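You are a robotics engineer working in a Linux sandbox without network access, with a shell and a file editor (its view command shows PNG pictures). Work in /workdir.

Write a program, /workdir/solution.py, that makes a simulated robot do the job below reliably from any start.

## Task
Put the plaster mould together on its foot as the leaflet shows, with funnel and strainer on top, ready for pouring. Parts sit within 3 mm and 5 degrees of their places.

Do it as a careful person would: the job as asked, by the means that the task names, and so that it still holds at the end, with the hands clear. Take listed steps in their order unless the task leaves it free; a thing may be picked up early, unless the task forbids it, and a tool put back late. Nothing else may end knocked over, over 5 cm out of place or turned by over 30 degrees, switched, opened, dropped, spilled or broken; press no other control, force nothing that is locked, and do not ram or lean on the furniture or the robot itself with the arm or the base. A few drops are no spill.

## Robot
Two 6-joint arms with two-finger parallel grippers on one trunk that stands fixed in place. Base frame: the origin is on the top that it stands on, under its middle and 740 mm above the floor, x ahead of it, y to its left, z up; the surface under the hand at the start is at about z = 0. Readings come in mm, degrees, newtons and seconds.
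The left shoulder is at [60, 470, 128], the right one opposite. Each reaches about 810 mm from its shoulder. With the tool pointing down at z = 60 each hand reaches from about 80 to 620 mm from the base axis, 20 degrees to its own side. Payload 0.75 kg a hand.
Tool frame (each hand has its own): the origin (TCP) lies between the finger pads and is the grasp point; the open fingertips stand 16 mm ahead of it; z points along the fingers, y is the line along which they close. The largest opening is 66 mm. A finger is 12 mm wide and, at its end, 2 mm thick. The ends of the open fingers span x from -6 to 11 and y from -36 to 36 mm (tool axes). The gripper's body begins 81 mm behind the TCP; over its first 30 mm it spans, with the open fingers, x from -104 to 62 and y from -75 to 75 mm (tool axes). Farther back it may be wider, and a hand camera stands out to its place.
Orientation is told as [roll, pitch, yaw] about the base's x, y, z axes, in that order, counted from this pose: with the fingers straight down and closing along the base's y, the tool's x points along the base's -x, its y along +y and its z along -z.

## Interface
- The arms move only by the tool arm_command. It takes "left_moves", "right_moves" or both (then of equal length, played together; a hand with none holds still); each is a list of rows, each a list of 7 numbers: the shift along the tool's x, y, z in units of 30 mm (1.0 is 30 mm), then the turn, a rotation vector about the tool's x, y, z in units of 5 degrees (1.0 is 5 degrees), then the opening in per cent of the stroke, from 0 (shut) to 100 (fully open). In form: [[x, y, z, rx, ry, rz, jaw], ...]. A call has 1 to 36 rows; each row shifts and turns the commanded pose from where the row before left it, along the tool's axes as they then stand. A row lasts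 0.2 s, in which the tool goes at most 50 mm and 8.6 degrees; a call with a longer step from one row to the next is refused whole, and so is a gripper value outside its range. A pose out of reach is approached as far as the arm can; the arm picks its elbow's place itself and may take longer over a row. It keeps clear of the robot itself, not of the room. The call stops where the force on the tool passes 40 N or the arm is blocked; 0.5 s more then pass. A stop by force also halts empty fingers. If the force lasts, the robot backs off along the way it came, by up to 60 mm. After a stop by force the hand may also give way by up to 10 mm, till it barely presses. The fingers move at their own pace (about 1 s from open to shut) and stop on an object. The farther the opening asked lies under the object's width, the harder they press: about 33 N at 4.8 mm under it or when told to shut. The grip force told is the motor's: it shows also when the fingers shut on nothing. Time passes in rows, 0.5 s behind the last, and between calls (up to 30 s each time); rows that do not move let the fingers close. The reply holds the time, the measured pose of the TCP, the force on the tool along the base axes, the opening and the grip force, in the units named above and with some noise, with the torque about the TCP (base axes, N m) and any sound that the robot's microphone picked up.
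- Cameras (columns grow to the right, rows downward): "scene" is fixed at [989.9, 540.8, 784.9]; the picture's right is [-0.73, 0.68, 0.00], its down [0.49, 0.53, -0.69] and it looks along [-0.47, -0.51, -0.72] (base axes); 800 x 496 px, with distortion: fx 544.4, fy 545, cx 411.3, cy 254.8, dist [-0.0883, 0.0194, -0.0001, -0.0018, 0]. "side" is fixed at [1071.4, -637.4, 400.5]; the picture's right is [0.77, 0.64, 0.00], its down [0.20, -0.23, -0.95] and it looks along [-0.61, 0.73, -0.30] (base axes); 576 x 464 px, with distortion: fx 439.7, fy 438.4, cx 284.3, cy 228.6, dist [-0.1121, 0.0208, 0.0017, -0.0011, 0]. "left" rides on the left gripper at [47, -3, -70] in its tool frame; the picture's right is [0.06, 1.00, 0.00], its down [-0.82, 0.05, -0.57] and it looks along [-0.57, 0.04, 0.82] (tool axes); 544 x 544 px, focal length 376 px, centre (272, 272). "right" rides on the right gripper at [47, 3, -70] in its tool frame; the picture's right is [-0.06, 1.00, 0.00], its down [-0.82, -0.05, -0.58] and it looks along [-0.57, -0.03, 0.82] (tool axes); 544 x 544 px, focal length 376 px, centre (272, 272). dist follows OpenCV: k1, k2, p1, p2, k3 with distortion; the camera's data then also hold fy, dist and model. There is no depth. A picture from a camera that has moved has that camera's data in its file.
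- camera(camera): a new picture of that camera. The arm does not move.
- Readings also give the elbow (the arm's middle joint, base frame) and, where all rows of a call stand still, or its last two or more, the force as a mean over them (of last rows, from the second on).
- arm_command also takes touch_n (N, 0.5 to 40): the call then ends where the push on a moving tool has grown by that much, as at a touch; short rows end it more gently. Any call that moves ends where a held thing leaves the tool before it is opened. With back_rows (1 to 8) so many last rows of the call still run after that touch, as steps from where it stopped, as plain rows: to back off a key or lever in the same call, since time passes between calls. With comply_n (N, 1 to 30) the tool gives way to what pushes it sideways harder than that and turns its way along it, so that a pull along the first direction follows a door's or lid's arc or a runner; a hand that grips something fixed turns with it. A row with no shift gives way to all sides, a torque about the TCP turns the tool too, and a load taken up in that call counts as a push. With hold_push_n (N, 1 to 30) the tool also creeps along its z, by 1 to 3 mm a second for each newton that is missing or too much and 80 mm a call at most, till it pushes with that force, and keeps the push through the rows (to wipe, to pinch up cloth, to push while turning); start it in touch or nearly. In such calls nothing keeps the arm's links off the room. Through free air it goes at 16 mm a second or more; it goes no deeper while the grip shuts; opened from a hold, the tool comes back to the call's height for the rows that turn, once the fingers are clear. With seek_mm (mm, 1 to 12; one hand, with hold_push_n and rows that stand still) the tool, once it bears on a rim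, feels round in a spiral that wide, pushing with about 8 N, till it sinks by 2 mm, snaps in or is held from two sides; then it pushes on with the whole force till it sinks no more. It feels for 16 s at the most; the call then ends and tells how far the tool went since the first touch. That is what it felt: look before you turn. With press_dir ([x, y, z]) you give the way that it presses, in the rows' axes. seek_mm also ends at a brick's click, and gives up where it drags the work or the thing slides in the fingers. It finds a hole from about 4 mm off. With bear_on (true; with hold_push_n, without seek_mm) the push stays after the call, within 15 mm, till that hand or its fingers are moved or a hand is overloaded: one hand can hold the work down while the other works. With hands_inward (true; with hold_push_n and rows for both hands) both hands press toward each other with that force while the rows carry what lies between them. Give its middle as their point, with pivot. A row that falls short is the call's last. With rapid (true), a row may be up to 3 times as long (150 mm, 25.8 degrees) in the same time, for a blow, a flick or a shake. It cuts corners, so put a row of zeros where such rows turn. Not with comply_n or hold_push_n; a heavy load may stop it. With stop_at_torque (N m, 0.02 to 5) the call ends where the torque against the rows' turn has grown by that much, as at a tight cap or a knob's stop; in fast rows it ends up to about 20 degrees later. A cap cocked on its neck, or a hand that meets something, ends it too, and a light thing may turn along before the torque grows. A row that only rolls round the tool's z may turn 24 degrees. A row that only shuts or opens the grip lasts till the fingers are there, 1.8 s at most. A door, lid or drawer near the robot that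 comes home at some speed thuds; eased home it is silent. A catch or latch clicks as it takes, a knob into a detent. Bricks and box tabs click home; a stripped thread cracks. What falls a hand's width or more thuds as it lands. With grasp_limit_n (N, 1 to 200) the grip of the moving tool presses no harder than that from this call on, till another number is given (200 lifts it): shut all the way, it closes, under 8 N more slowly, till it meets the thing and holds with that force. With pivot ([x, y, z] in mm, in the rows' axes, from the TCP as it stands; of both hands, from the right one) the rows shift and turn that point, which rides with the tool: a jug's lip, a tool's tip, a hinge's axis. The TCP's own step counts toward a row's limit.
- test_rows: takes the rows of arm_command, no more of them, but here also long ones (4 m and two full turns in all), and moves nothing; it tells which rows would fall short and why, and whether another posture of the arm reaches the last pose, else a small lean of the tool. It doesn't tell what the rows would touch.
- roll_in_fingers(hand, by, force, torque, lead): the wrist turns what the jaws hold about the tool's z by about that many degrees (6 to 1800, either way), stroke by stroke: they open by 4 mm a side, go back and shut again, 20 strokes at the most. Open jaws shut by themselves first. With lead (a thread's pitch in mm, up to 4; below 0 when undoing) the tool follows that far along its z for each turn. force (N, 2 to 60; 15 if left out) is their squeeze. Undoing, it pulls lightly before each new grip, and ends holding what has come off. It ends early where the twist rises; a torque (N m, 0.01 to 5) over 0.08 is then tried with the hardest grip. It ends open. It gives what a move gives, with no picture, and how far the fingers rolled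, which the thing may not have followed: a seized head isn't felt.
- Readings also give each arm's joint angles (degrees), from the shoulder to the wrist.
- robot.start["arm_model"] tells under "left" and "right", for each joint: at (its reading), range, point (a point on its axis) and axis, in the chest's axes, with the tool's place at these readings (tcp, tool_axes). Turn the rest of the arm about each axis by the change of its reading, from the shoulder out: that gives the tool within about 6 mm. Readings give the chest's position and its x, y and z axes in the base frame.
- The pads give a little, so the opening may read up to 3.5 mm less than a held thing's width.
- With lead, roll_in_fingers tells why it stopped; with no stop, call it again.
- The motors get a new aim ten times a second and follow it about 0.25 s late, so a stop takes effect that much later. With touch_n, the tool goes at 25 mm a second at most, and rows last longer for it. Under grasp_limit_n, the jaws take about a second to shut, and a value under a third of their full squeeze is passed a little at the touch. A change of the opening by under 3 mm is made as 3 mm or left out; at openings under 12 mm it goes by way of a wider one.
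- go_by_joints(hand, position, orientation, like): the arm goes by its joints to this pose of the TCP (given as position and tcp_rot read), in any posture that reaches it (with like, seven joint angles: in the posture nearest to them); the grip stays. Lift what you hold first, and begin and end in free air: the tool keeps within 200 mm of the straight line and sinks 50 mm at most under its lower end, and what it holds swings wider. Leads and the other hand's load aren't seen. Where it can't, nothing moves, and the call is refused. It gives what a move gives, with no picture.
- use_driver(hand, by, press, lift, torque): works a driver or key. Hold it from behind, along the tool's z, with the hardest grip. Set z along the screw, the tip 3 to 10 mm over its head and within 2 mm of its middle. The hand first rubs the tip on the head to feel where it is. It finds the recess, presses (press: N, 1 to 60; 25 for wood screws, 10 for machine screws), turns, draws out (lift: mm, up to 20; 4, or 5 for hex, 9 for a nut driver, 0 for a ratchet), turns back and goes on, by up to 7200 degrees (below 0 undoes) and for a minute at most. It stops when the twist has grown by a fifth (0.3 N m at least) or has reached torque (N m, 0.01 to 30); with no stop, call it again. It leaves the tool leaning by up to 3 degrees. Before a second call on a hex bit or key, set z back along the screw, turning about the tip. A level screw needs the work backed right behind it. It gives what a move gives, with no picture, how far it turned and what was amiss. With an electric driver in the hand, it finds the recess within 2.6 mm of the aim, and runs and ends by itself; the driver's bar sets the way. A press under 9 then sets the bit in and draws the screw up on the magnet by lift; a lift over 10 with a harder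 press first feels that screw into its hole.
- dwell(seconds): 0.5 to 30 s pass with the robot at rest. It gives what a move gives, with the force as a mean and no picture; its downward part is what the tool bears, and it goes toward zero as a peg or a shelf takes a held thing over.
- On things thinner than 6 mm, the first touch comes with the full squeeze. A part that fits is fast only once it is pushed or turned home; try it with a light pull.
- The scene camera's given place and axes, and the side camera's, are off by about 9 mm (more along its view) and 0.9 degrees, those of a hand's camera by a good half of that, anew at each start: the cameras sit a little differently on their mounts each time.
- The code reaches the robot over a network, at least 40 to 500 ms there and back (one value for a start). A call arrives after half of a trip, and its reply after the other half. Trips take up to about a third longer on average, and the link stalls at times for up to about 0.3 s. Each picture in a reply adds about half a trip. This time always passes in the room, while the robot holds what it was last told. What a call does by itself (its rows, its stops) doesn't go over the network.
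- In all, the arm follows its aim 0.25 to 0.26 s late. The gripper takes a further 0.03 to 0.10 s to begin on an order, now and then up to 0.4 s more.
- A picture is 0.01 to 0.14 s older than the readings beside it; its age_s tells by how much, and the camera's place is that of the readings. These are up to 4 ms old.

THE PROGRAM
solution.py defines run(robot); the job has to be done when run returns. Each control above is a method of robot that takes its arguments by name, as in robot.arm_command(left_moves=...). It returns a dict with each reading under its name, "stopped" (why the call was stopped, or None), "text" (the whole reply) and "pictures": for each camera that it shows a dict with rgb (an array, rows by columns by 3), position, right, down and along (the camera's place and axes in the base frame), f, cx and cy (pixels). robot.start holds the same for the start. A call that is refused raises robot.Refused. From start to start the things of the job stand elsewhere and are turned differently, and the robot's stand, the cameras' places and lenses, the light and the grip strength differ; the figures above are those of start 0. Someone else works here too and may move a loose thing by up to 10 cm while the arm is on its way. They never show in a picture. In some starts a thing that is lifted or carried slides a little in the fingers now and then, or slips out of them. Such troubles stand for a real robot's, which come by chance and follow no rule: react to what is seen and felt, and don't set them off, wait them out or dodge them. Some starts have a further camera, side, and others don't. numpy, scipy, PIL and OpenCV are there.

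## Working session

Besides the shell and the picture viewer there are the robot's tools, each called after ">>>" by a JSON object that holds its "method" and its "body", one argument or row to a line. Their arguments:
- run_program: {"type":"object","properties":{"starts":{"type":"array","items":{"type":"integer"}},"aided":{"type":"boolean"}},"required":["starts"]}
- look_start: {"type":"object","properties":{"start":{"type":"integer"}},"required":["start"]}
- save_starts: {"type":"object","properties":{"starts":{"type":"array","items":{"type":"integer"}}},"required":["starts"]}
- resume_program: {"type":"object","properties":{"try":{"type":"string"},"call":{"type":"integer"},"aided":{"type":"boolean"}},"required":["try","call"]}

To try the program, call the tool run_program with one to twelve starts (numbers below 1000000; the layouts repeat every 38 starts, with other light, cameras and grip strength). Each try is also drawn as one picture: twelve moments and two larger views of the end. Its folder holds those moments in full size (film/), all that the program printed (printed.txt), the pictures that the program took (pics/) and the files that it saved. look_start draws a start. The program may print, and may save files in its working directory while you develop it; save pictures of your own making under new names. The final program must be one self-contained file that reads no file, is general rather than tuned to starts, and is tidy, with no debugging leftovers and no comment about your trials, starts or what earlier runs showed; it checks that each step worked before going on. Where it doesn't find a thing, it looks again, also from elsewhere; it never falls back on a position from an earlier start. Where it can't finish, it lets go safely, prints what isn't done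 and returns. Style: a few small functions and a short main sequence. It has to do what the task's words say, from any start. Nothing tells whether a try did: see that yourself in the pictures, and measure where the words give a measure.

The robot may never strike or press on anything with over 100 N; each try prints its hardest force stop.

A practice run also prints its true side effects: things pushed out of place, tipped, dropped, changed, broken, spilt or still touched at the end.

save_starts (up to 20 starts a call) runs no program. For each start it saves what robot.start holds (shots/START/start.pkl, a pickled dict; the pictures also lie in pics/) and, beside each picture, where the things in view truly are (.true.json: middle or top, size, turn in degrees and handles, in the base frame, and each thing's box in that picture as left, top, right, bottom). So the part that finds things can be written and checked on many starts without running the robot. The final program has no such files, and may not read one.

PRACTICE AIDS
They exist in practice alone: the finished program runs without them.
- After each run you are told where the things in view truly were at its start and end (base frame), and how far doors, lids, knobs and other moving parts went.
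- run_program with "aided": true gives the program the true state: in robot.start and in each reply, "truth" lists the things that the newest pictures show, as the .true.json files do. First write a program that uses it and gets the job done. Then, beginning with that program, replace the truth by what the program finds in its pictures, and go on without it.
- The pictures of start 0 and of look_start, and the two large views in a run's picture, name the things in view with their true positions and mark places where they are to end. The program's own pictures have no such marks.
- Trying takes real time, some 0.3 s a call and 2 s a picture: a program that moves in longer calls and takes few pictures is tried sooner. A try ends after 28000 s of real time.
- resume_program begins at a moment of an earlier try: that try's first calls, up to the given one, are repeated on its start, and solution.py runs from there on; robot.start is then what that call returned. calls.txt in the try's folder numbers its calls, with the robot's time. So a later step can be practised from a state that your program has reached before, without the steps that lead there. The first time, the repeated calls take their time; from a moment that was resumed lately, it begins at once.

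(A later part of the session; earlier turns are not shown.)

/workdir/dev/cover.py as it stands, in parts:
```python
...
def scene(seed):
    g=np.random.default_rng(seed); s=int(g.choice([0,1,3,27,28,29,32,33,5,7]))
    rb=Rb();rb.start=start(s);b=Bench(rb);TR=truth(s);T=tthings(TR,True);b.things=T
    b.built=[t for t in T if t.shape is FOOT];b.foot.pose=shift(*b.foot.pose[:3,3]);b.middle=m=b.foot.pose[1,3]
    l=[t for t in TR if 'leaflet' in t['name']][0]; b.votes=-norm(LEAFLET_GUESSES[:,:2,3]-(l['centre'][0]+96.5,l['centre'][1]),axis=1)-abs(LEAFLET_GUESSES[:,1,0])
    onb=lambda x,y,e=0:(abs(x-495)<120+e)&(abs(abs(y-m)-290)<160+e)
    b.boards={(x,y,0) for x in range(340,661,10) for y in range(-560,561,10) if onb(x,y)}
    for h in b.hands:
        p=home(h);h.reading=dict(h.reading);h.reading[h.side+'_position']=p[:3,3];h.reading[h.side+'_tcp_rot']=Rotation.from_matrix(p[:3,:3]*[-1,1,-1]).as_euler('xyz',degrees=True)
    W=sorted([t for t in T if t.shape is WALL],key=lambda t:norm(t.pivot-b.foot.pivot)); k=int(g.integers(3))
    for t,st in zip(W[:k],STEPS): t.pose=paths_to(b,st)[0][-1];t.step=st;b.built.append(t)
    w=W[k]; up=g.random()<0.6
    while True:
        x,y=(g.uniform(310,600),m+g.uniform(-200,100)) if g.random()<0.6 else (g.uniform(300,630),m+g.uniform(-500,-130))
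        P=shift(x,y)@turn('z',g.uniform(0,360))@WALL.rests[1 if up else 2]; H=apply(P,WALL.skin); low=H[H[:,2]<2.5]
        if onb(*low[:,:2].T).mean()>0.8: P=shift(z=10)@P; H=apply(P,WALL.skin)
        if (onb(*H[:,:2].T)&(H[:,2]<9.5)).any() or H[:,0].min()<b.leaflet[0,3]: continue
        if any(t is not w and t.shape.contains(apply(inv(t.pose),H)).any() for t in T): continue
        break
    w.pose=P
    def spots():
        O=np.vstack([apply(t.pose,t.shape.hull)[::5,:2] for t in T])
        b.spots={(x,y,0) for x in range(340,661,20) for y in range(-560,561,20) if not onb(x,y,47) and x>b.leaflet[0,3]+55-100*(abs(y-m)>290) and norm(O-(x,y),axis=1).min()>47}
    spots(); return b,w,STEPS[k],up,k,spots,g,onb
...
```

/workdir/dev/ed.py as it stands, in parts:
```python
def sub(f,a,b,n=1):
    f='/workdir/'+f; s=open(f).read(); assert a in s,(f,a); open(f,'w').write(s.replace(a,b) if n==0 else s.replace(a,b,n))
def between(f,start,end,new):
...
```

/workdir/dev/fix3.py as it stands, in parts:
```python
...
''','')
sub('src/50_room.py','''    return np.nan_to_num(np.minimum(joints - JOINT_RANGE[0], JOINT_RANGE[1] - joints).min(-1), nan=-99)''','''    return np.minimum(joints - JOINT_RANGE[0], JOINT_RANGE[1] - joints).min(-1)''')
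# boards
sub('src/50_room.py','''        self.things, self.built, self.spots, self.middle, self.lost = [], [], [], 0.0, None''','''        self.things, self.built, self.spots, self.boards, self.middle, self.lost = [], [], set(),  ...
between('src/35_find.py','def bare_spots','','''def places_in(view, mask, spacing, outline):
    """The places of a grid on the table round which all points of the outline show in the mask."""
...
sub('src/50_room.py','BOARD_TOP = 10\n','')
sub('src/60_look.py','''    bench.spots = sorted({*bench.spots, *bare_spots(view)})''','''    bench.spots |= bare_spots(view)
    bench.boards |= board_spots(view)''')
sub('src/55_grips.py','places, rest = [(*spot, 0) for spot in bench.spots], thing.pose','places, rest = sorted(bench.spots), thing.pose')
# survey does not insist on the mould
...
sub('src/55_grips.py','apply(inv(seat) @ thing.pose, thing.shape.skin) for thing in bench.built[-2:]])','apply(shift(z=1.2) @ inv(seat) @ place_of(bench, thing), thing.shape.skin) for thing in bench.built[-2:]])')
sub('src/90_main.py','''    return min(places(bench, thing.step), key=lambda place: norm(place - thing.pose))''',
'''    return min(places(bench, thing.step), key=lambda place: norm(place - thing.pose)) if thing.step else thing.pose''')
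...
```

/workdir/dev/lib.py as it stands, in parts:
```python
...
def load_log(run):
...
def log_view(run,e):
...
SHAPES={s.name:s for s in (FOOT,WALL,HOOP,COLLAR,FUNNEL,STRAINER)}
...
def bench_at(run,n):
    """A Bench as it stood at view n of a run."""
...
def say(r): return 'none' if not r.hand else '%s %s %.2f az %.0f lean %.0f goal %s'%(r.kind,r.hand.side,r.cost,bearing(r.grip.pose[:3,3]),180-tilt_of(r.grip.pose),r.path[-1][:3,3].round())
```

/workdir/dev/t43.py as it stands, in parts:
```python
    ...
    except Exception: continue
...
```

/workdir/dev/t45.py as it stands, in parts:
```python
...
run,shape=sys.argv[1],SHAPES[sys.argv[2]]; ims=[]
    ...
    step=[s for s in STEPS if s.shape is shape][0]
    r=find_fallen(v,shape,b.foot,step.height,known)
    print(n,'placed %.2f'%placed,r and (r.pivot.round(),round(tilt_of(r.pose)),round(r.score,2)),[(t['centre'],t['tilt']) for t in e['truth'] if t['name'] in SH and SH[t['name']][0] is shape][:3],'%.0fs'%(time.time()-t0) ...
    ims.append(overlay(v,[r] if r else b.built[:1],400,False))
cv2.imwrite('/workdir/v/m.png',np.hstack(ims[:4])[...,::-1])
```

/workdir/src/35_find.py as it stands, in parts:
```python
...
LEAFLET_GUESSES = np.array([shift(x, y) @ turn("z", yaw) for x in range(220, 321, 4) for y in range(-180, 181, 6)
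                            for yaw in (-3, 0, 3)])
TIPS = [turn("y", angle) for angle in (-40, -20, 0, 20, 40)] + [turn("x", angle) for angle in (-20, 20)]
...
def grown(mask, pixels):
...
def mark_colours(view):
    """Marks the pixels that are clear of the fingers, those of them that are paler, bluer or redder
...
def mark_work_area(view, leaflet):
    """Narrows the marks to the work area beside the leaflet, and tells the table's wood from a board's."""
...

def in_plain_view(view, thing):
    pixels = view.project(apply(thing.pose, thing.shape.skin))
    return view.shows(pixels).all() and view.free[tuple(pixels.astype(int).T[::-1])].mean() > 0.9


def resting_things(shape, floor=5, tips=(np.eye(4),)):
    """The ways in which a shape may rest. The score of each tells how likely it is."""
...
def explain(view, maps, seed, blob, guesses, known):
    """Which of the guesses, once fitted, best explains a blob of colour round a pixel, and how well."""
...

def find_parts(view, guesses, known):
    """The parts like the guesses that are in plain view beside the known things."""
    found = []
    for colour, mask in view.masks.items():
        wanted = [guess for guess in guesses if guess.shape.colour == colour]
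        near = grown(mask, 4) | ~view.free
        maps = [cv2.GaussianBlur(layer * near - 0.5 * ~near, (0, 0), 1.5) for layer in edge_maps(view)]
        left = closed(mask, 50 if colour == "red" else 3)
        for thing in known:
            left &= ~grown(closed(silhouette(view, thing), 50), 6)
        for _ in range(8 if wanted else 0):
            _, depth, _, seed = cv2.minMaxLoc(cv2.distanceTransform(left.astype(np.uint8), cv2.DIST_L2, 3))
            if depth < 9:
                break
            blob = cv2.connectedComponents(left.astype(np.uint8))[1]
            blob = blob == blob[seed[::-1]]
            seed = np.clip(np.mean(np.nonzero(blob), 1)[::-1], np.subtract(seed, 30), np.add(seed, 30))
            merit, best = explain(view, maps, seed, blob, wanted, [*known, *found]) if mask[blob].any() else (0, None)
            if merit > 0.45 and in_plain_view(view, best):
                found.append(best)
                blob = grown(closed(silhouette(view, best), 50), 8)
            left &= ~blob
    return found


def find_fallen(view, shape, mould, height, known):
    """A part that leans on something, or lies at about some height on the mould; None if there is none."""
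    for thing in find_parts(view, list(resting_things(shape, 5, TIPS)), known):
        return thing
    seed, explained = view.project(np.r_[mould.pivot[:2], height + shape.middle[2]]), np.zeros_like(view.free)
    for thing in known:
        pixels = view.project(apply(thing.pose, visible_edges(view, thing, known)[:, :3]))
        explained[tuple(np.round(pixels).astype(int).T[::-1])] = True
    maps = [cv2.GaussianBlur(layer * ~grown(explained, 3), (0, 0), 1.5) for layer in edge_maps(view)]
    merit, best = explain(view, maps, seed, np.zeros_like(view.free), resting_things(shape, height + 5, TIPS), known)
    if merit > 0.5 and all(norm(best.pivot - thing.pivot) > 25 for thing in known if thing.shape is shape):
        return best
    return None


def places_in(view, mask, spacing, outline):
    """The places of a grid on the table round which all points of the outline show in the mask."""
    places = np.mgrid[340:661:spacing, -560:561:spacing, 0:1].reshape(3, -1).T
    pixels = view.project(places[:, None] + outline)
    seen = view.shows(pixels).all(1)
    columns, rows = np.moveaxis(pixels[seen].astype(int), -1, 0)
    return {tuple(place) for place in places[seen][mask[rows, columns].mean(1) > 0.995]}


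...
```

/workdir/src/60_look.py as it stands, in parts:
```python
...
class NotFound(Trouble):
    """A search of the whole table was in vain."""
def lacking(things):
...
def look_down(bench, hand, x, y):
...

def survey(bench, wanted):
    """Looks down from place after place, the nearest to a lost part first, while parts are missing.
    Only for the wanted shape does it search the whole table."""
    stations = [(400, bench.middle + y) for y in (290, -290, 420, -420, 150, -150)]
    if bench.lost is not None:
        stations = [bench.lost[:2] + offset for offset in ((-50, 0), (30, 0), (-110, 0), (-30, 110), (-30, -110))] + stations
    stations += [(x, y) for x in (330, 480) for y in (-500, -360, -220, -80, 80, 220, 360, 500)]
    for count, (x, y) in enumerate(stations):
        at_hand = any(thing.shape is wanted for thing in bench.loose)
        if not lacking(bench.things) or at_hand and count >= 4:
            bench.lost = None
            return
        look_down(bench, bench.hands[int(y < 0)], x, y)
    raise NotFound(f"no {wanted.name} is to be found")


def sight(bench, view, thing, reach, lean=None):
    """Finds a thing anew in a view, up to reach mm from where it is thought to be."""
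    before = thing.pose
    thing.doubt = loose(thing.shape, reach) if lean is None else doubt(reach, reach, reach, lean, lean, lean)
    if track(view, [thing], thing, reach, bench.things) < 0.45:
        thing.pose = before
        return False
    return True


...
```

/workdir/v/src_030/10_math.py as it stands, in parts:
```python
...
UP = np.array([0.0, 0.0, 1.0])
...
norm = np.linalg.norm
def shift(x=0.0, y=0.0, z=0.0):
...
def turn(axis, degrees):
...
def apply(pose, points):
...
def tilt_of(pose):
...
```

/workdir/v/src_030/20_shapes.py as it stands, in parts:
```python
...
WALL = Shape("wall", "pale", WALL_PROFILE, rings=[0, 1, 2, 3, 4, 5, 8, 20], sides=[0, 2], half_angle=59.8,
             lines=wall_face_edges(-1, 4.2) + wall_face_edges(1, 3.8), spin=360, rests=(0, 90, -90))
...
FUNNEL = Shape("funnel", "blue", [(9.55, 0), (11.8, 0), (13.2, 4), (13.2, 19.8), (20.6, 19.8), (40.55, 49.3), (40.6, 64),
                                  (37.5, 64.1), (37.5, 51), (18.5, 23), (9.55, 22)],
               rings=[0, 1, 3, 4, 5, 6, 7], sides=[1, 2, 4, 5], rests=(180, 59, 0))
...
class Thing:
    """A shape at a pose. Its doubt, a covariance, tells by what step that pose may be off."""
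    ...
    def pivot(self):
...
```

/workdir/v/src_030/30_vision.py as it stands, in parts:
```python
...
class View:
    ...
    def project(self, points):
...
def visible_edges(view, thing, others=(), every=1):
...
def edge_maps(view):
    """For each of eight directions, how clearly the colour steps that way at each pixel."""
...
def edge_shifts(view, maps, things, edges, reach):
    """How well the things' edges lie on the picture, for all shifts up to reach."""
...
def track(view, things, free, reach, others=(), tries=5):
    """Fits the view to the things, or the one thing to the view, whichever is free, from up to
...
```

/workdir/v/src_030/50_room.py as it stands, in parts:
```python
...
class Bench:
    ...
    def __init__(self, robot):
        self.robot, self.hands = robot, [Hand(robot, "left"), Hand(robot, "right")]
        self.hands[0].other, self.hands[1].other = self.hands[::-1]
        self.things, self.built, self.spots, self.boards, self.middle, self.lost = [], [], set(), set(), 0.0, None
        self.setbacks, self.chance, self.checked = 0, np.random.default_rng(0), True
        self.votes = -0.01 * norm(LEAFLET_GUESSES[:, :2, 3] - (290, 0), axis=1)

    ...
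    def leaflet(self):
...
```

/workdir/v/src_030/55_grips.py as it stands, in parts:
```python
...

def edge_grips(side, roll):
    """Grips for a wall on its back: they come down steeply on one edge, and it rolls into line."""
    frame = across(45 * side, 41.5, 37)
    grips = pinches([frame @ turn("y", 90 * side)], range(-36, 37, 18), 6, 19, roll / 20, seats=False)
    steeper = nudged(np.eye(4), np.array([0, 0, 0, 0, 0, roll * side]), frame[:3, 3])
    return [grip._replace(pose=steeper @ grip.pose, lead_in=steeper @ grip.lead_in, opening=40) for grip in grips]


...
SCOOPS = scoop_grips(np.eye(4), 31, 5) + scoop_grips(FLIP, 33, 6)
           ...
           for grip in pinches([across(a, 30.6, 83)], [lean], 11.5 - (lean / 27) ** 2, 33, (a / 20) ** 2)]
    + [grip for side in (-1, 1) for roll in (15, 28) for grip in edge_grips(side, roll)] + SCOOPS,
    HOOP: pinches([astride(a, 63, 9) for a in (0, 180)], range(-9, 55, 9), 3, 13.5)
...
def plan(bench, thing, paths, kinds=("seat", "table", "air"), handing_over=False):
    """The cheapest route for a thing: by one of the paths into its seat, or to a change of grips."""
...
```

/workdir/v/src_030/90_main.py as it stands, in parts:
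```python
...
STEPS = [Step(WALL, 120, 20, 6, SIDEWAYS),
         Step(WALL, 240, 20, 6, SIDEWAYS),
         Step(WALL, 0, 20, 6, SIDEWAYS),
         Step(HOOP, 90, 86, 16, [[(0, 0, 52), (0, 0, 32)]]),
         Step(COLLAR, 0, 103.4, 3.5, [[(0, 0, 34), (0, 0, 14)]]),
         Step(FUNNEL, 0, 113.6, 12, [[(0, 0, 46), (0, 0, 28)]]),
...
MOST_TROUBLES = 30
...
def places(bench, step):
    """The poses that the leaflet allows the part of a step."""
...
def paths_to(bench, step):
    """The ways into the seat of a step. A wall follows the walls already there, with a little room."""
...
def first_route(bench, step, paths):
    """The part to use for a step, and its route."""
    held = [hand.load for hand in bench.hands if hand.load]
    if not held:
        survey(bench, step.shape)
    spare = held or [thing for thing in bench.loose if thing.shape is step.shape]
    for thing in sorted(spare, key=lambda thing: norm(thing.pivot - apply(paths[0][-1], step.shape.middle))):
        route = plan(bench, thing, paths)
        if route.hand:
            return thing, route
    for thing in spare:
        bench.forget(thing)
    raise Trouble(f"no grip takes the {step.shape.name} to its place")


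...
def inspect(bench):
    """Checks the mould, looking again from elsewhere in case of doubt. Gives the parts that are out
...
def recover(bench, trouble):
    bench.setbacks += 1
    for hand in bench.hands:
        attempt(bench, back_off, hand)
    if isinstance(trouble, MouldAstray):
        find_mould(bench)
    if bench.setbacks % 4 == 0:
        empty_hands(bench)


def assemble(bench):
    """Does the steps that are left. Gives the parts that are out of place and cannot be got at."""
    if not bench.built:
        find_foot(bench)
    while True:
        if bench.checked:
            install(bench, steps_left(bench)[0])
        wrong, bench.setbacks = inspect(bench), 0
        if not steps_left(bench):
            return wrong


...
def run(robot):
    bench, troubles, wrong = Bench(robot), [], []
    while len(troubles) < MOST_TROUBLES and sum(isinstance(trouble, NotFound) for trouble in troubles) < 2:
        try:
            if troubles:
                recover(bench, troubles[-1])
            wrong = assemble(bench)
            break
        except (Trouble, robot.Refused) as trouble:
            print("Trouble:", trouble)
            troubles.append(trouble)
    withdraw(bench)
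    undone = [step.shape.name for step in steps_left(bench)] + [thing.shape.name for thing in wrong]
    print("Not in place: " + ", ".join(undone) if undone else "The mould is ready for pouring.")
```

View /workdir/v/m.png

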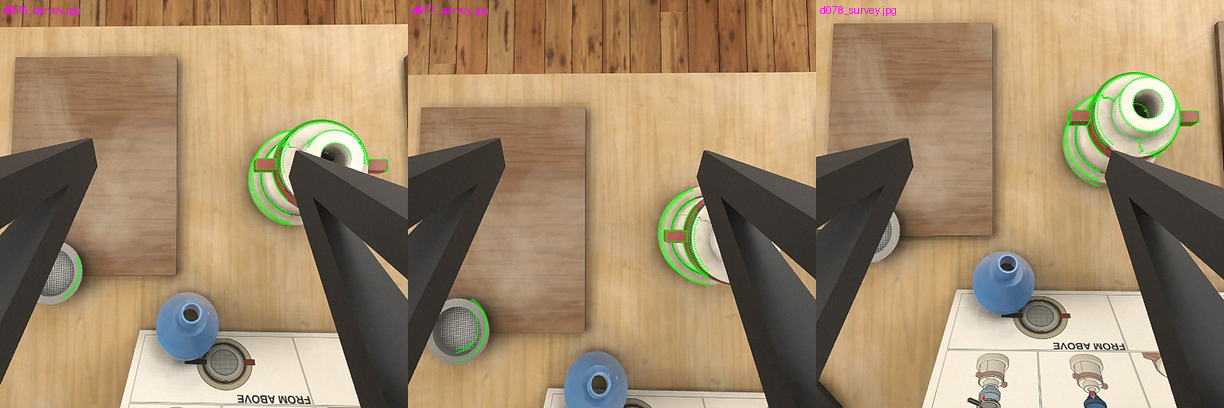

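```bash
cd /workdir; cat > /tmp/e2.py <<'EOF'
import sys; sys.path.insert(0,'dev')
from ed import *
f='src/35_find.py'
sub(f,'def in_plain_view(view, thing):','def in_plain_view(view, thing, share=0.9):')
sub(f,'.T[::-1])].mean() > 0.9','.T[::-1])].mean() > share')
sub(f,'def find_parts(view, guesses, known):','def find_parts(view, guesses, known, share=0.9):')
sub(f,'merit > 0.45 and in_plain_view(view, best):','merit > 0.45 and in_plain_view(view, best, share):')
between(f,'def find_fallen(','def places_in(view','''def find_leaning(view, shape, leaflet, known):
    """The parts of a shape that lean on something. Coloured ones also show against the leaflet."""
    if shape.colour != "pale":
        mark_colours(view)
        mark_work_area(view, shift(-80) @ leaflet)
    return find_parts(view, list(resting_things(shape, 5, TIPS)), known, 0.55)


def find_perched(view, shape, place, known):
    """The part of a shape, if any, that lies on the known things at about some place."""
    blank = np.zeros_like(view.free)
    explained = blank.copy()
    for thing in known:
        pixels = view.project(apply(thing.pose, visible_edges(view, thing, known)[:, :3]))
        explained[tuple(np.round(pixels).astype(int).T[::-1])] = True
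    maps = [cv2.GaussianBlur(layer * ~grown(explained, 3), (0, 0), 1.5) for layer in edge_maps(view)]
    seed = view.project(place + UP * shape.middle[2])
    merit, best = explain(view, maps, seed, blank, resting_things(shape, place[2] + 5, TIPS), known)
    is_new = merit > 0.5 and all(norm(best.pivot - thing.pivot) > 25 for thing in known if thing.shape is shape)
    return [best] * is_new


''')
f='src/60_look.py'
between(f,'def survey(bench, wanted):','def sight(bench','''def survey(bench, step):
    """Looks down from place after place, the nearest to a lost part first, while parts are missing.
    Only for the part of the step does it search the whole table, and once that has been in vain,
    also for one that has fallen onto something."""
    stations = [(400, bench.middle + y) for y in (290, -290, 420, -420, 150, -150)]
    if bench.lost is not None:
        stations = [bench.lost[:2] + offset for offset in ((-50, 0), (30, 0), (-110, 0), (-30, 110), (-30, -110))] + stations
    stations += [(x, y) for x in (330, 480) for y in (-500, -360, -220, -80, 80, 220, 360, 500)]
    for count, (x, y) in enumerate(stations):
        if not lacking(bench.things) or spares(bench, step) and count >= 4:
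            bench.lost = None
            return
        hand = bench.hands[int(y < 0)]
        look_down(bench, hand, x, y)
        if bench.searched and not spares(bench, step):
            view, seat = hand.last_view, places(bench, step)[0][:3, 3]
            bench.things += (find_leaning(view, step.shape, bench.leaflet, bench.things)
                             or find_perched(view, step.shape, seat, bench.things))[:1]
    raise NotFound(f"no {step.shape.name} is to be found")


def spares(bench, step):
    return [thing for thing in bench.loose if thing.shape is step.shape]


''')
f='src/90_main.py'
sub(f,'survey(bench, step.shape)','survey(bench, step)')
sub(f,'''    spare = held or [thing for thing in bench.loose if thing.shape is step.shape]
''','''    spare = held or spares(bench, step)
''')
sub(f,'''    bench.setbacks += 1
''','''    bench.setbacks += 1
    bench.searched |= isinstance(trouble, NotFound)
''')
sub(f,'wrong, bench.setbacks = inspect(bench), 0','wrong, bench.setbacks, bench.searched = inspect(bench), 0, False')
sub(f,'''    while len(troubles) < MOST_TROUBLES and sum(isinstance(trouble, NotFound) for trouble in troubles) < 2:
''','''    while len(troubles) < MOST_TROUBLES:
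''')
sub(f,'''            troubles.append(trouble)
''','''            troubles.append(trouble)
            if bench.searched and isinstance(trouble, NotFound):
                break
''')
sub('src/50_room.py','self.setbacks, self.chance, self.checked = 0, np.random.default_rng(0), True','self.setbacks, self.chance, self.checked, self.searched = 0, np.random.default_rng(0), True, False')
sub('dev/t45.py','r=find_fallen(v,shape,b.foot,step.height,known)',"r=(find_leaning(v,shape,shift(*l['centre'][:2])@turn('z',l['yaw']-90)@shift(96.5),known) or find_perched(v,shape,places(b,step)[0][:3,3],known) or [None])[0]")
sub('dev/t45.py',"    ims.append","    if r: b.things.append(r); b.votes=-norm(LEAFLET_GUESSES[:,:2,3]-(l['centre'][0]+96.5,l['centre'][1]),axis=1)-abs(LEAFLET_GUESSES[:,1,0]); print('   ',say(plan(b,r,paths_to(b,step))))\n    ims.append")
EOF
python /tmp/e2.py; cd dev; export OMP_NUM_THREADS=1; (for s in collar strainer wall hoop; do echo $s; python t45.py 030_start146 $s 97 99 ; done > /tmp/a.txt; ) & python t45.py 030_start141 funnel 76 77 78 79 80 81 82; wait; cat /tmp/a.txt
```

```text
76 placed 0.78 (array([288., 132.,  50.]), 147, 0.84) [([288.0, 140.0, 49.0], 147)] 5s
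    air left 2.95 az 60 lean 180 goal [400. 152. 160.]
77 placed 0.78 None [([288.0, 140.0, 49.0], 147)] 5s
78 placed 0.77 (array([287., 132.,  49.]), 147, 0.8) [([288.0, 140.0, 49.0], 147)] 5s
    air left 2.94 az 90 lean 180 goal [400. 152. 160.]
79 placed 0.00 (array([286., 133.,  49.]), 147, 0.81) [([288.0, 140.0, 49.0], 147)] 5s
    air left 2.94 az 90 lean 180 goal [400. 152. 160.]
80 placed 0.76 None [([288.0, 140.0, 49.0], 147)] 8s
81 placed 0.00 None [([288.0, 140.0, 49.0], 147)] 5s
82 placed 0.00 None [([288.0, 140.0, 49.0], 147)] 2s
collar
strainer
wall
97 placed 0.43 None [([499.0, -9.0, 65.0], 0), ([455.0, 13.0, 65.0], 0), ([457.0, -36.0, 65.0], 0)] 6s
hoopTraceback (most recent call last):
  File "/workdir/dev/t45.py", line 11, in <module>
    r=(find_leaning(v,shape,shift(*l['centre'][:2])@turn('z',l['yaw']-90)@shift(96.5),known) or find_perched(v,shape,places(b,step)[0][:3,3],known) or [None])[0]
                                                                                                ~~~~~~~~~~~~^^^^^^^^^^^^^^^^^^^^^^^^^^^^^^^^^^^^^^^
  File "/workdir/src/35_find.py", line 165, in find_perched
    return [best] * is_new
           ~~~~~~~^~~~~~~~
TypeError: can't multiply sequence by non-int of type 'numpy.bool'
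Traceback (most recent call last):
  File "/workdir/dev/t45.py", line 11, in <module>
    r=(find_leaning(v,shape,shift(*l['centre'][:2])@turn('z',l['yaw']-90)@shift(96.5),known) or find_perched(v,shape,places(b,step)[0][:3,3],known) or [None])[0]
                                                                                                ~~~~~~~~~~~~^^^^^^^^^^^^^^^^^^^^^^^^^^^^^^^^^^^^^^^
  File "/workdir/src/35_find.py", line 165, in find_perched
    return [best] * is_new
           ~~~~~~~^~~~~~~~
TypeError: can't multiply sequence by non-int of type 'numpy.bool'
Traceback (most recent call last):
  File "/workdir/dev/t45.py", line 11, in <module>
    r=(find_leaning(v,shape,shift(*l['centre'][:2])@turn('z',l['yaw']-90)@shift(96.5),known) or find_perched(v,shape,places(b,step)[0][:3,3],known) or [None])[0]
                                                                                                ~~~~~~~~~~~~^^^^^^^^^^^^^^^^^^^^^^^^^^^^^^^^^^^^^^^
  File "/workdir/src/35_find.py", line 165, in find_perched
    return [best] * is_new
           ~~~~~~~^~~~~~~~
TypeError: can't multiply sequence by non-int of type 'numpy.bool'
Traceback (most recent call last):
  File "/workdir/dev/t45.py", line 11, in <module>
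    r=(find_leaning(v,shape,shift(*l['centre'][:2])@turn('z',l['yaw']-90)@shift(96.5),known) or find_perched(v,shape,places(b,step)[0][:3,3],known) or [None])[0]
                                                                                                ~~~~~~~~~~~~^^^^^^^^^^^^^^^^^^^^^^^^^^^^^^^^^^^^^^^
  File "/workdir/src/35_find.py", line 165, in find_perched
    return [best] * is_new
           ~~~~~~~^~~~~~~~
TypeError: can't multiply sequence by non-int of type 'numpy.bool'
```

```bash
cd /workdir; python - <<'EOF'
import sys; sys.path.insert(0,'dev')
from ed import *
sub('src/35_find.py','''    is_new = merit > 0.5 and all(norm(best.pivot - thing.pivot) > 25 for thing in known if thing.shape is shape)
    return [best] * is_new
''','''    is_new = merit > 0.5 and all(norm(best.pivot - thing.pivot) > 25 for thing in known if thing.shape is shape)
    return [best] if is_new else []
''')
EOF
cd dev; export OMP_NUM_THREADS=1; (for s in collar strainer hoop; do echo $s; python t45.py 030_start146 $s 97 99 41 10; done > /tmp/a.txt 2>&1; ) & (for s in wall strainer; do python t45.py 030_start141 $s 76 78 45 ; done; python t45.py 030_start141 collar 45;  python t45.py 030_start146 wall 10 41); wait; cat /tmp/a.txt
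```

```text
76 placed 0.78 None [([499.0, -8.0, 65.0], 0), ([455.0, 15.0, 65.0], 0), ([457.0, -35.0, 65.0], 0)] 10s
78 placed 0.77 None [([499.0, -8.0, 65.0], 0), ([455.0, 15.0, 65.0], 0), ([457.0, -35.0, 65.0], 0)] 4s
45 placed 0.86 None [([499.0, -8.0, 65.0], 0), ([455.0, 15.0, 65.0], 0), ([457.0, -35.0, 65.0], 0)] 4s
76 placed 0.78 (array([428.,  15., 211.]), 50, 0.69) [([342.0, 355.0, 21.0], 0)] 9s
    none
78 placed 0.77 None [([342.0, 355.0, 21.0], 0)] 4s
45 placed 0.86 (array([355., 342.,  20.]), 1, 0.79) [([342.0, 355.0, 21.0], 0)] 4s
    seat left 1.93 az 0 lean 36 goal [470. -18. 167.]
45 placed 0.86 None [([510.0, 350.0, 25.0], 0)] 3s
10 placed 0.56 (array([356.,  47.,  23.]), 88, 0.78) [([567.0, -404.0, 55.0], 0), ([355.0, 53.0, 21.0], 90), ([394.0, -347.0, 55.0], 0)] 6s
    air left 3.22 az -59 lean 90 goal [ 400. -106.  160.]
41 placed 0.00 (array([ 596., -252.,   32.]), 90, 0.84) [([598.0, -249.0, 30.0], 89), ([454.0, 14.0, 65.0], 0), ([456.0, -35.0, 65.0], 0)] 5s
    shove right 15.42 az -0 lean 105 goal [ 608. -257.    2.]
collar
97 placed 0.43 None [([471.0, -10.0, 119.0], 0)] 7s
99 placed 0.47 None [([471.0, -10.0, 119.0], 0)] 5s
41 placed 0.00 None [([510.0, 350.0, 25.0], 0)] 4s
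10 placed 0.56 (array([429.,  -4., 153.]), 17, 0.5) [([510.0, 350.0, 25.0], 0)] 6s
    seat right 0.77 az 180 lean 24 goal [471. -16. 103.]
strainer
97 placed 0.43 None [([343.0, 344.0, 21.0], 0)] 7s
99 placed 0.47 None [([343.0, 344.0, 21.0], 0)] 6s
41 placed 0.00 None [([343.0, 344.0, 21.0], 0)] 5s
10 placed 0.56 None [([343.0, 344.0, 21.0], 0)] 8s
hoop
97 placed 0.43 None [([471.0, -11.0, 95.0], 0)] 4s
99 placed 0.47 None [([471.0, -11.0, 95.0], 0)] 6s
41 placed 0.00 None [([590.0, 245.0, 19.0], 0)] 2s
10 placed 0.56 None [([590.0, 245.0, 19.0], 0)] 5s
```

```bash
cd /workdir; python - <<'EOF'
import sys; sys.path.insert(0,'dev')
from ed import *
between('src/35_find.py','def find_perched(','def places_in(view','''def find_perched(view, shape, place, known):
    """The part of a shape, if any, that lies on the known things at about some place. Only such
    edges count as those things do not explain."""
    blank = np.zeros_like(view.free)
    explained = blank.copy()
    for thing in known:
        pixels = view.project(apply(thing.pose, visible_edges(view, thing, known)[:, :3]))
        explained[tuple(np.round(pixels).astype(int).T[::-1])] = True
    maps = [cv2.GaussianBlur(layer * ~grown(explained, 3), (0, 0), 1.5) for layer in edge_maps(view)]
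    seed = view.project(place + UP * shape.middle[2])
    merit, best = explain(view, maps, seed, blank, resting_things(shape, place[2] + 5, TIPS), known)
    if best: print('      merit %.2f'%merit, best.pivot.round(), round(tilt_of(best.pose)), 'novel', edge_shifts(view, maps, [best], [visible_edges(view, best, known)], 0).max())
    return [best] if merit > 0.5 and edge_shifts(view, maps, [best], [visible_edges(view, best, known)], 0).max() > 0.1 else []


''')
EOF
cat > dev/t46.py <<'EOF'
from lib import *
def test(run,n,shape,label,add=False):
    shape=SHAPES[shape];L=load_log(run);b=bench_at(run,n); v=log_view(run,L[n-1])
    if add:
        t=Thing(FUNNEL,places(b,STEPS[5])[0]); b.things.append(t); b.built.append(t)
    placed=track(v,b.built,v,45,b.things); mark_colours(v)
    known=[t for t in b.things if t.shape is not shape or (t in b.built and label=='neg')]
    if shape is WALL and label=='pos': known=[t for t in b.things if t is not b.built[-1]]
    print(run,n,shape.name,label,flush=True); find_perched(v,shape,places(b,[s for s in STEPS if s.shape is shape][0])[0][:3,3],known)
A=[('030_start146',n,'funnel','pos') for n in (97,98,99)]+[('030_start141',n,'collar','pos') for n in (76,78,80)]+[('030_start141',n,'funnel','neg') for n in (76,78)]+[('030_start146',10,'wall','neg'),('030_start141',45,'wall','pos')]
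B=[('030_start146',n,'strainer','neg',True) for n in (97,98,99)]+[('030_start141',45,s,'neg') for s in('collar','hoop','wall')]+[('030_start141',76,'strainer','neg'),('030_start146',10,'collar','neg'),('030_start141',78,'hoop','pos')]
for a in (A,B)[int(sys.argv[1])]: test(*a)
EOF
cd dev;  export OMP_NUM_THREADS=1; python t46.py 0 > /tmp/a.txt 2>&1 & python t46.py 1 | paste - -; wait; paste - - < /tmp/a.txt
```

```text
030_start146 97 strainer neg	      merit 0.23 [445. -50. 187.] 166 novel 0.028847544
030_start146 98 strainer neg	      merit 0.17 [466.  -6. 200.] 157 novel 0.05532215
030_start146 99 strainer neg	      merit 0.26 [449. -32. 176.] 171 novel 0.050787903
030_start141 45 collar neg	030_start141 45 hoop neg
030_start141 45 wall neg	030_start141 76 strainer neg
      merit 0.69 [428.  15. 211.] 50 novel 0.2745008	030_start146 10 collar neg
      merit 0.50 [429.  -4. 153.] 17 novel 0.4780955	030_start141 78 hoop pos
      merit 0.46 [470. -17.  96.] 1 novel 0.2498085	
030_start146 97 funnel pos	      merit 0.76 [472. -15. 145.] 0 novel 0.7270644
030_start146 98 funnel pos	      merit 0.79 [472. -15. 144.] 0 novel 0.79170316
030_start146 99 funnel pos	      merit 0.78 [472. -15. 145.] 0 novel 0.7014046
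030_start141 76 collar pos	      merit 0.82 [469. -17. 121.] 1 novel 0.5452898
030_start141 78 collar pos	      merit 0.79 [470. -18. 119.] 1 novel 0.51247376
030_start141 80 collar pos	      merit 0.77 [470. -18. 119.] 1 novel 0.6010533
030_start141 76 funnel neg	030_start141 78 funnel neg
030_start146 10 wall neg	      merit 0.39 [479. -10.  67.] 16 novel 0.020762704
030_start141 45 wall pos	      merit 0.50 [454. -29.  74.] 38 novel 0.26783174
```

```bash
cd /workdir; python - <<'EOF'
import sys; sys.path.insert(0,'dev')
from ed import *
between('src/35_find.py',"    if best: print(",'def places_in(view','''    if merit < 0.55 or not in_plain_view(view, best, 0.7):
        return []
    return [best] if edge_shifts(view, maps, [best], [visible_edges(view, best, known)], 0).max() > 0.15 else []


''')
sub('dev/t46.py',"print(run,n,shape.name,label,flush=True); find_perched(v,shape,places(b,[s for s in STEPS if s.shape is shape][0])[0][:3,3],known)","print(run,n,shape.name,label,[t.pivot.round() for t in find_perched(v,shape,places(b,[s for s in STEPS if s.shape is shape][0])[0][:3,3],known)])")
EOF
cd dev;  export OMP_NUM_THREADS=1; python t46.py 0 > /tmp/a.txt 2>&1 & python t46.py 1 ; wait; cat /tmp/a.txt; cd ..; ./show.sh 030_start145 60 140 | head -30
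```

```text
030_start146 97 strainer neg []
030_start146 98 strainer neg []
030_start146 99 strainer neg []
030_start141 45 collar neg []
030_start141 45 hoop neg []
030_start141 45 wall neg []
030_start141 76 strainer neg []
030_start146 10 collar neg []
030_start141 78 hoop pos []
030_start146 97 funnel pos [array([472., -15., 145.])]
030_start146 98 funnel pos [array([472., -15., 144.])]
030_start146 99 funnel pos [array([472., -15., 145.])]
030_start141 76 collar pos []
030_start141 78 collar pos [array([470., -18., 119.])]
030_start141 80 collar pos [array([470., -18., 119.])]
030_start141 76 funnel neg []
030_start141 78 funnel neg []
030_start146 10 wall neg []
030_start141 45 wall pos []
 64 survey 7 right [-0. -0.5 0.4 -0. 1.1 -0.2 0.1 0.2 -1.2] ['foot', 'funnel', 'wall', 'collar', 'strainer', 'hoop', 'wall', 'wall']
 64 foot [463.9 -13.7 0. ] yaw 0.0 tilt 0.0 0.66 est-true [0. 0. -0.1] yaw 0.0 truetilt 0
 64 funnel [452.7 222.5 73.4] yaw -180.0 tilt 179.9 0.81 est-true [-1.2 1.1 -0.7] yaw 0.0 truetilt 180
 64 wall [497. -222.8 9.9] yaw -109.3 tilt 0.1 0.82 est-true [-1.5 2.9 -0.2] yaw 0.7 truetilt 0
 64 collar [500.6 347.6 8.7] yaw -0.0 tilt 0.0 0.83 est-true [-3.3 1.2 -1.2] yaw 0.0 truetilt 0
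 64 strainer [297.3 364.2 2.8] yaw 71.2 tilt 10.8 0.83 est-true [-3.8 -0.4 -4.3] yaw 0.2 truetilt 12
 64 hoop [581.1 242.7 7.1] yaw 100.4 tilt 0.2 0.85 est-true [-2.7 1.4 -3. ] yaw 0.4 truetilt 0
 64 wall [397. -374.5 9.4] yaw 110.7 tilt 0.0 0.68 est-true [-2.4 1.9 -0.7] yaw 0.7 truetilt 0
 64 wall [561.7 -436.8 -10.5] yaw 141.1 tilt 89.5 0.89 est-true [-1.2 5.1 -2.1] yaw 80.1 truetilt 89
 64 PLAN wall seat right cost 1.35 grip az 3 lean 24 goal [463.7 -13.3 20. ] yaw 120.0 tilt 0.0 call 16
 80 sight 8 wall 0.84 moved [3.4 0.2 2.1 0.9 -0.4 0.3] est-true [1.9 3.1 1.9] yaw 1.0 truetilt 0
 84 sight 9 wall 0.86 moved [-0.2 0.4 -0.1 0.3 0.5 -0.1] est-true [1.6 3.5 1.8] yaw 0.9 truetilt 0
 88 sight 10 wall 0.89 moved [0.6 0.4 -0.1 0.8 -0.3 -0. ] est-true [2.2 3.9 1.7] yaw 0.9 truetilt 0
 91 jaw right 0 -> 31.9
 93 sight 11 wall 0.89 moved [0.2 -0.8 0.3 0.2 -0.8 -3.1] est-true [2.6 3.5 1.8] yaw 0.9 truetilt 0
 93 INJECT plan [np.str_('collar'), np.str_('wall')]
 93 PLAN wall seat right cost 0.00 grip az 3 lean 24 goal [463.7 -13.3 20. ] yaw 120.0 tilt 0.0 call 28
 129 locate 12 left [-0.3 -0.2 0.6 1.7 1.8 1.7 1.8 -7.1 -0.6] [0.8]
 129 sight 13 wall 0.75 moved [0.5 -1. -4.8 1. -0.4 -0.7] est-true [-0.1 -0.4 0.2] yaw 0.3 truetilt 2
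 129 at [-51.9 24.8 46.2] yaw 119.3 tilt 1.6 w 31.9 trim [0. -0. -0.2 0.1 0.4 -0. ]
 135 sight 14 wall 0.82 moved [-0.2 -1.2 2.9 0. -0.2 -0.4] est-true [-0.5 -0.7 -0.9] yaw -0.2 truetilt 0
 135 at [-11.2 9.8 44.2] yaw 119.8 tilt 0.1 w 31.9 trim [0. -0. -0.3 -0. 0.4 -0.1]
 139 sight 15 wall 0.86 moved [0.2 -0.2 0. 0.1 -0.1 0. ] est-true [0. -0.8 -0.8] yaw -0.7 truetilt 0
 139 at [-0.3 0.6 35.4] yaw 120.3 tilt 0.3 w 31.9 trim [0. -0.4 -0. -0.1 0.2 0. ]
```

```bash
cd /workdir; grep -n "INJECT drop\|PLAN none\|left the tool" runs/030_start145/dbg.txt | head -6; grep -A12 "INJECT drop wall" runs/030_start145/dbg.txt | sed 's/  */ /g' | cut -c1-170; python dev/t43.py 023 024 025 026 027 030 2>&1 | cut -c1-170 | tail -40
```

```text
46:  193 INJECT drop wall [430.3 -36.7  44.9] yaw -119.3 tilt 0.9
47:  193 TROUBLE injected: the held thing left the tool call 66
106:  462 STOPPED arm_command stopped in row 6 (right hand): the held thing left the tool; the commanded pose is now the measured one
107:  466 TROUBLE stopped in row 6 (right hand): the held thing left the tool call 164
119:  489 PLAN none wall [ 381.5 -117.3   50.1] yaw -57.1 tilt 89.7
142:  517 PLAN none wall [ 381.4 -117.5   50.8] yaw -41.4 tilt 89.6
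 193 INJECT drop wall [430.3 -36.7 44.9] yaw -119.3 tilt 0.9
 193 TROUBLE injected: the held thing left the tool call 66
 196 jaw left 66 -> 66.0
 198 jaw right 0 -> 0.0
 202 jaw right 14 -> 14.0
 207 survey 26 right [ 0.2 -0.4 0.6 -0.8 1.1 1. -1.8 0. -0.8] ['foot', 'wall', 'funnel', 'collar', 'strainer', 'hoop', 'wall', 'wall']
 207 foot [463.9 -13.7 0. ] yaw 0.0 tilt 0.0 0.69 est-true [ 0. 0. -0.1] yaw 0.0 truetilt 0
 207 funnel [452.7 222.5 73.4] yaw -180.0 tilt 179.9 0.81 est-true [-1.2 1.1 -0.7] yaw 0.0 truetilt 180
 207 collar [500.6 347.6 8.7] yaw -0.0 tilt 0.0 0.83 est-true [-3.3 1.2 -1.2] yaw 0.0 truetilt 0
 207 strainer [297.3 364.2 2.8] yaw 71.2 tilt 10.8 0.83 est-true [-3.8 -0.4 -4.3] yaw 0.2 truetilt 12
 207 hoop [581.1 242.7 7.1] yaw 100.4 tilt 0.2 0.85 est-true [-2.7 1.4 -3. ] yaw 0.4 truetilt 0
 207 wall [ 561.7 -436.8 -10.5] yaw 141.1 tilt 89.5 0.89 est-true [-1.2 5.1 -2.1] yaw 80.1 truetilt 89
 207 wall [396.8 -94.4 50.8] yaw -76.5 tilt 89.8 0.67 est-true [-0. 0.3 1.8] yaw 100.5 truetilt 90
024_start30   ['strainer', 'seat'] dt 2  stopped in row 5 (left hand): moves 0 [([373.0, 429.0, 21.0], 0)]
026_start103  ['wall', 'table'] dt 14  stopped in row 7 (right hand) moves 1 [([518.0, -489.0, 21.0], 90)]
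026_start105  ['hoop', 'seat'] dt 3  stopped in row 5 (left hand): moves 0 [([587.0, 247.0, 19.0], 0)]
026_start106  ['strainer', 'seat'] dt 2  stopped in row 5 (left hand): moves 0 [([367.0, 430.0, 21.0], 0)]
026_start107  ['wall', 'table'] dt 3  stopped in row 8 (right hand) moves 0 [([567.0, -482.0, 20.0], 89)]
026_start111  ['strainer', 'seat'] dt 0  the strainer is not in the fi moves 0 [([301.0, 454.0, 13.0], 12)]
027_start115  ['wall', 'seat'] dt 2  stopped in row 5 (left hand): moves 0 []
027_start115  ['wall', 'seat'] dt 13  stopped in row 7 (left hand): moves 1 [([309.0, -59.0, 20.0], 89)]
027_start132  ['wall', 'table'] dt 12  stopped in row 6 (right hand) moves 1 []
027_start132  ['wall', 'table'] dt 4  stopped in row 1 (right hand) moves 1 []
027_start132  ['wall', 'table'] dt 2  stopped in row 5 (right hand) moves 0 []
030_start133  ['wall', 'seat'] dt 8  injected: the held thing left moves 1 [([576.0, -484.0, 20.0], 89), ([420.0, -123.0, 21.0], 90)]
030_start133  ['funnel', 'seat'] dt 13  injected: the held thing left moves 0 [([320.0, 126.0, 27.0], 59)]
030_start140  ['wall', 'table'] dt 6  injected: the held thing left moves 1 []
030_start140  ['strainer', 'table'] dt 6  injected: the held thing left moves 1 [([376.0, 242.0, 16.0], 16)]
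030_start141  ['hoop', 'seat'] dt 12  injected: the held thing left moves 1 [([588.0, 201.0, 19.0], 0)]
030_start141  ['funnel', 'seat'] dt 8  injected: the held thing left moves 0 [([288.0, 140.0, 49.0], 147)]
030_start142  ['wall', 'seat'] dt 2  stopped in row 5 (right hand) moves 0 []
030_start142  ['wall', 'seat'] dt 3  stopped in row 6 (right hand) moves 1 []
030_start142  ['wall', 'table'] dt 3  stopped in row 5 (right hand) moves 0 []
030_start142  ['wall', 'seat'] dt 4  stopped in row 5 (right hand) moves 1 [([322.0, -146.0, 21.0], 90)]
030_start142  ['collar', 'seat'] dt 3  stopped in row 5 (left hand): moves 0 [([510.0, 348.0, 25.0], 0)]
030_start142  ['collar', 'seat'] dt 15  injected: the held thing left moves 3 [([468.0, -11.0, 156.0], 1)]
030_start142  ['strainer', 'seat'] dt 3  stopped in row 1 (left hand): moves 1 [([313.0, 362.0, 16.0], 12)]
030_start143  ['wall', 'seat'] dt 4  stopped in row 1 (right hand) moves 1 [([596.0, -480.0, 21.0], 90)]
030_start143  ['collar', 'seat'] dt 2  stopped in row 5 (left hand): moves 0 [([509.0, 351.0, 25.0], 0)]
030_start143  ['strainer', 'seat'] dt 8  injected: the held thing left moves 1 [([348.0, 435.0, 13.0], 12)]
030_start143  ['strainer', 'seat'] dt 5  stopped in row 6 (left hand): moves 1 [([350.0, 458.0, 11.0], 7)]
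030_start144  ['wall', 'table'] dt 17  injected: the held thing left moves 2 []
030_start144  ['hoop', 'seat'] dt 19  injected: the held thing left moves 1 [([591.0, 297.0, 19.0], 0)]
030_start145  ['wall', 'seat'] dt 19  injected: the held thing left moves 2 [([568.0, -483.0, 20.0], 89), ([366.0, -117.0, 21.0], 90)]
030_start145  ['wall', 'seat'] dt 6  stopped in row 6 (right hand) moves 1 [([430.0, -128.0, 21.0], 90)]
030_start146  ['wall', 'seat'] dt 15  stopped in row 20 (right hand moves 1 [([355.0, 53.0, 21.0], 90)]
030_start146  ['wall', 'table'] dt 8  stopped in row 24 (right hand moves 1 [([598.0, -249.0, 30.0], 89)]
030_start146  ['collar', 'seat'] dt 16  injected: the held thing left moves 3 [([472.0, -10.0, 138.0], 1)]
030_start146  ['funnel', 'seat'] dt 25  injected: the held thing left moves 1 [([471.0, -10.0, 146.0], 0)]
```

```bash
cd /workdir; grep "PLAN none" runs/030_start145/dbg.txt | head -8;  ls runs/030_start145/*survey.jpg | sed -n 5,9p; sed -n 107,119p runs/030_start145/dbg.txt | sed 's/  */ /g' | cut -c1-120 | grep -v "funnel\|collar\|hoop\|strainer"; n=$(sed -n 107,119p runs/030_start145/dbg.txt | grep survey | awk '{print $3}' | tail -1); python mont.py v/m.png 1 0.8 runs/030_start145/d0${n}_survey.jpg
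```

```text
  489 PLAN none wall [ 381.5 -117.3   50.1] yaw -57.1 tilt 89.7
  517 PLAN none wall [ 381.4 -117.5   50.8] yaw -41.4 tilt 89.6
  544 PLAN none wall [ 381.4 -117.6   51. ] yaw -41.5 tilt 89.7
  554 PLAN none wall [ 381.7 -117.7   51.1] yaw -47.9 tilt 89.8
  563 PLAN none wall [ 381.6 -117.7   51.3] yaw -50.7 tilt 89.9
  572 PLAN none wall [ 381.6 -117.9   51.2] yaw 29.3 tilt 89.9
  581 PLAN none wall [ 381.7 -117.9   51.3] yaw -6.1 tilt 89.9
  591 PLAN none wall [ 381.8 -117.7   51.2] yaw -76.8 tilt 89.8
runs/030_start145/d006_survey.jpg
runs/030_start145/d007_survey.jpg
runs/030_start145/d026_survey.jpg
runs/030_start145/d053_survey.jpg
runs/030_start145/d054_survey.jpg
 466 TROUBLE stopped in row 6 (right hand): the held thing left the tool call 164
 468 jaw left 45 -> 44.9
 471 jaw left 59 -> 58.8
 476 jaw right 0 -> 0.0
 478 jaw right 14 -> 14.0
 489 foot [463.9 -13.7 0. ] yaw 0.0 tilt 0.0 0.74 est-true [ 0. 0. -0.1] yaw 0.0 truetilt 0
 489 wall [ 381.5 -117.3 50.1] yaw -57.1 tilt 89.7 0.71 est-true [ 0.3 -0.3 1.2] yaw -6.1 truetilt 90
 489 PLAN none wall [ 381.5 -117.3 50.1] yaw -57.1 tilt 89.7
```

View /workdir/v/m.png

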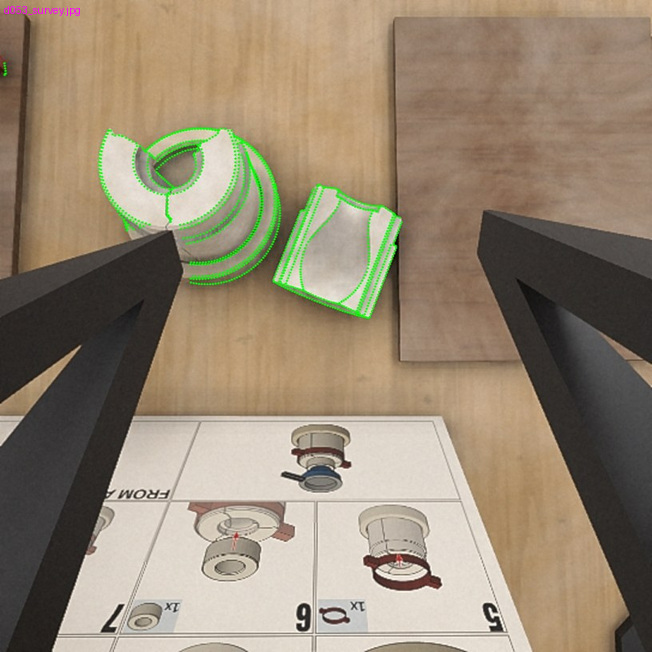

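```bash
cd /workdir; python - <<'EOF'
import sys; sys.path.insert(0,'dev')
from ed import *
f='src/55_grips.py'
sub(f,'def edge_grips(side, roll):','def edge_grips(side, roll, depth):')
sub(f,'range(-36, 37, 18), 6, 19, roll / 20, seats=False)','range(-36, 37, 18), depth, 19, roll / 20 + (6 - depth) / 3, seats=False)')
sub(f,'for roll in (15, 28) for grip in edge_grips(side, roll)] + SCOOPS','for way in ((15, 6), (28, 6), (33, 1)) for grip in edge_grips(side, *way)] + SCOOPS')
sub('dev/cover.py',"w=W[k]; up=g.random()<0.6","w=W[k]; up=g.random()<0.6 if seed<1000 else seed<2000")
sub('dev/cover.py',"if g.random()<0.6 else (g.uniform(300,630),m+g.uniform(-500,-130))","if g.random()<0.6 else (g.uniform(300,630),m+g.uniform(-500,-130))\n        if 1500<=seed<2000 or seed>=2500: x,y=apply(shift(470,m)@turn('z',g.uniform(0,360)),(g.uniform(100,150),0,0))[:2]")
EOF
cd dev; export OMP_NUM_THREADS=1; python cover.py 1000 1060; python cover.py 1500 1600
```

```text
1003 FAIL up built 0 m -58.0 [  81. -167.   31.] -11 ['none']
1005 FAIL up built 0 m -13.0 [113. -56.  21.] -156 ['none']
1024 FAIL up built 0 m -10.0 [  18. -249.   31.] -110 ['none']
1032 FAIL up built 2 m -13.0 [129.  14.  21.] -143 ['none']
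1044 FAIL up built 0 m -58.0 [  47. -259.   31.] -123 ['none']
up 55 / 60 shoved 0
down 0 / 0 shoved 0
1508 FAIL up built 0 m -10.0 [127. -10.  21.] 53 ['none']
1517 FAIL up built 0 m -10.0 [130.   8.  21.] -76 ['none']
1519 FAIL up built 0 m -10.0 [ 93. -84.  21.] -152 ['none']
1524 FAIL up built 1 m -10.0 [126.  53.  21.] 110 ['none']
1525 FAIL up built 1 m 90.0 [102.  71.  21.] -58 ['none']
1535 FAIL up built 2 m -10.0 [136.  -1.  21.] -144 ['none']
1536 FAIL up built 1 m -58.0 [125.  74.  21.] 165 ['none']
1541 FAIL up built 2 m -10.0 [-128.  -63.   21.] 140 ['none']
1542 FAIL up built 2 m 40.0 [131. -37.  21.] -127 ['none']
1543 FAIL up built 2 m -10.0 [141.   3.  21.] -140 ['none']
1552 FAIL up built 2 m 90.0 [123. -49.  21.] -80 ['none']
1555 FAIL up built 1 m -10.0 [135. -12.  21.] -119 ['none']
1563 FAIL up built 1 m -10.0 [110.  38.  21.] 122 ['none']
1566 FAIL up built 2 m -13.0 [114. -76.  21.] 119 ['none']
1568 FAIL up built 1 m -58.0 [119. -26.  21.] -102 ['none']
1572 FAIL up built 0 m -58.0 [-143.  -34.   21.] 74 ['none']
1573 FAIL up built 2 m -10.0 [127.  26.  21.] 80 ['none']
1579 FAIL up built 0 m -58.0 [ 94. -67.  21.] 50 ['none']
1592 FAIL up built 1 m 40.0 [-133.   -7.   21.] -69 ['table r 26.7']
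1594 FAIL up built 2 m -10.0 [110.  86.  21.] 141 ['none']
1596 FAIL up built 2 m 90.0 [144. -19.  21.] -129 ['none']
1597 FAIL up built 1 m -10.0 [139. -29.  21.] 57 ['none']
1599 FAIL up built 2 m -13.0 [133.  12.  21.] 105 ['none']
up 77 / 100 shoved 0
down 0 / 0 shoved 0
```

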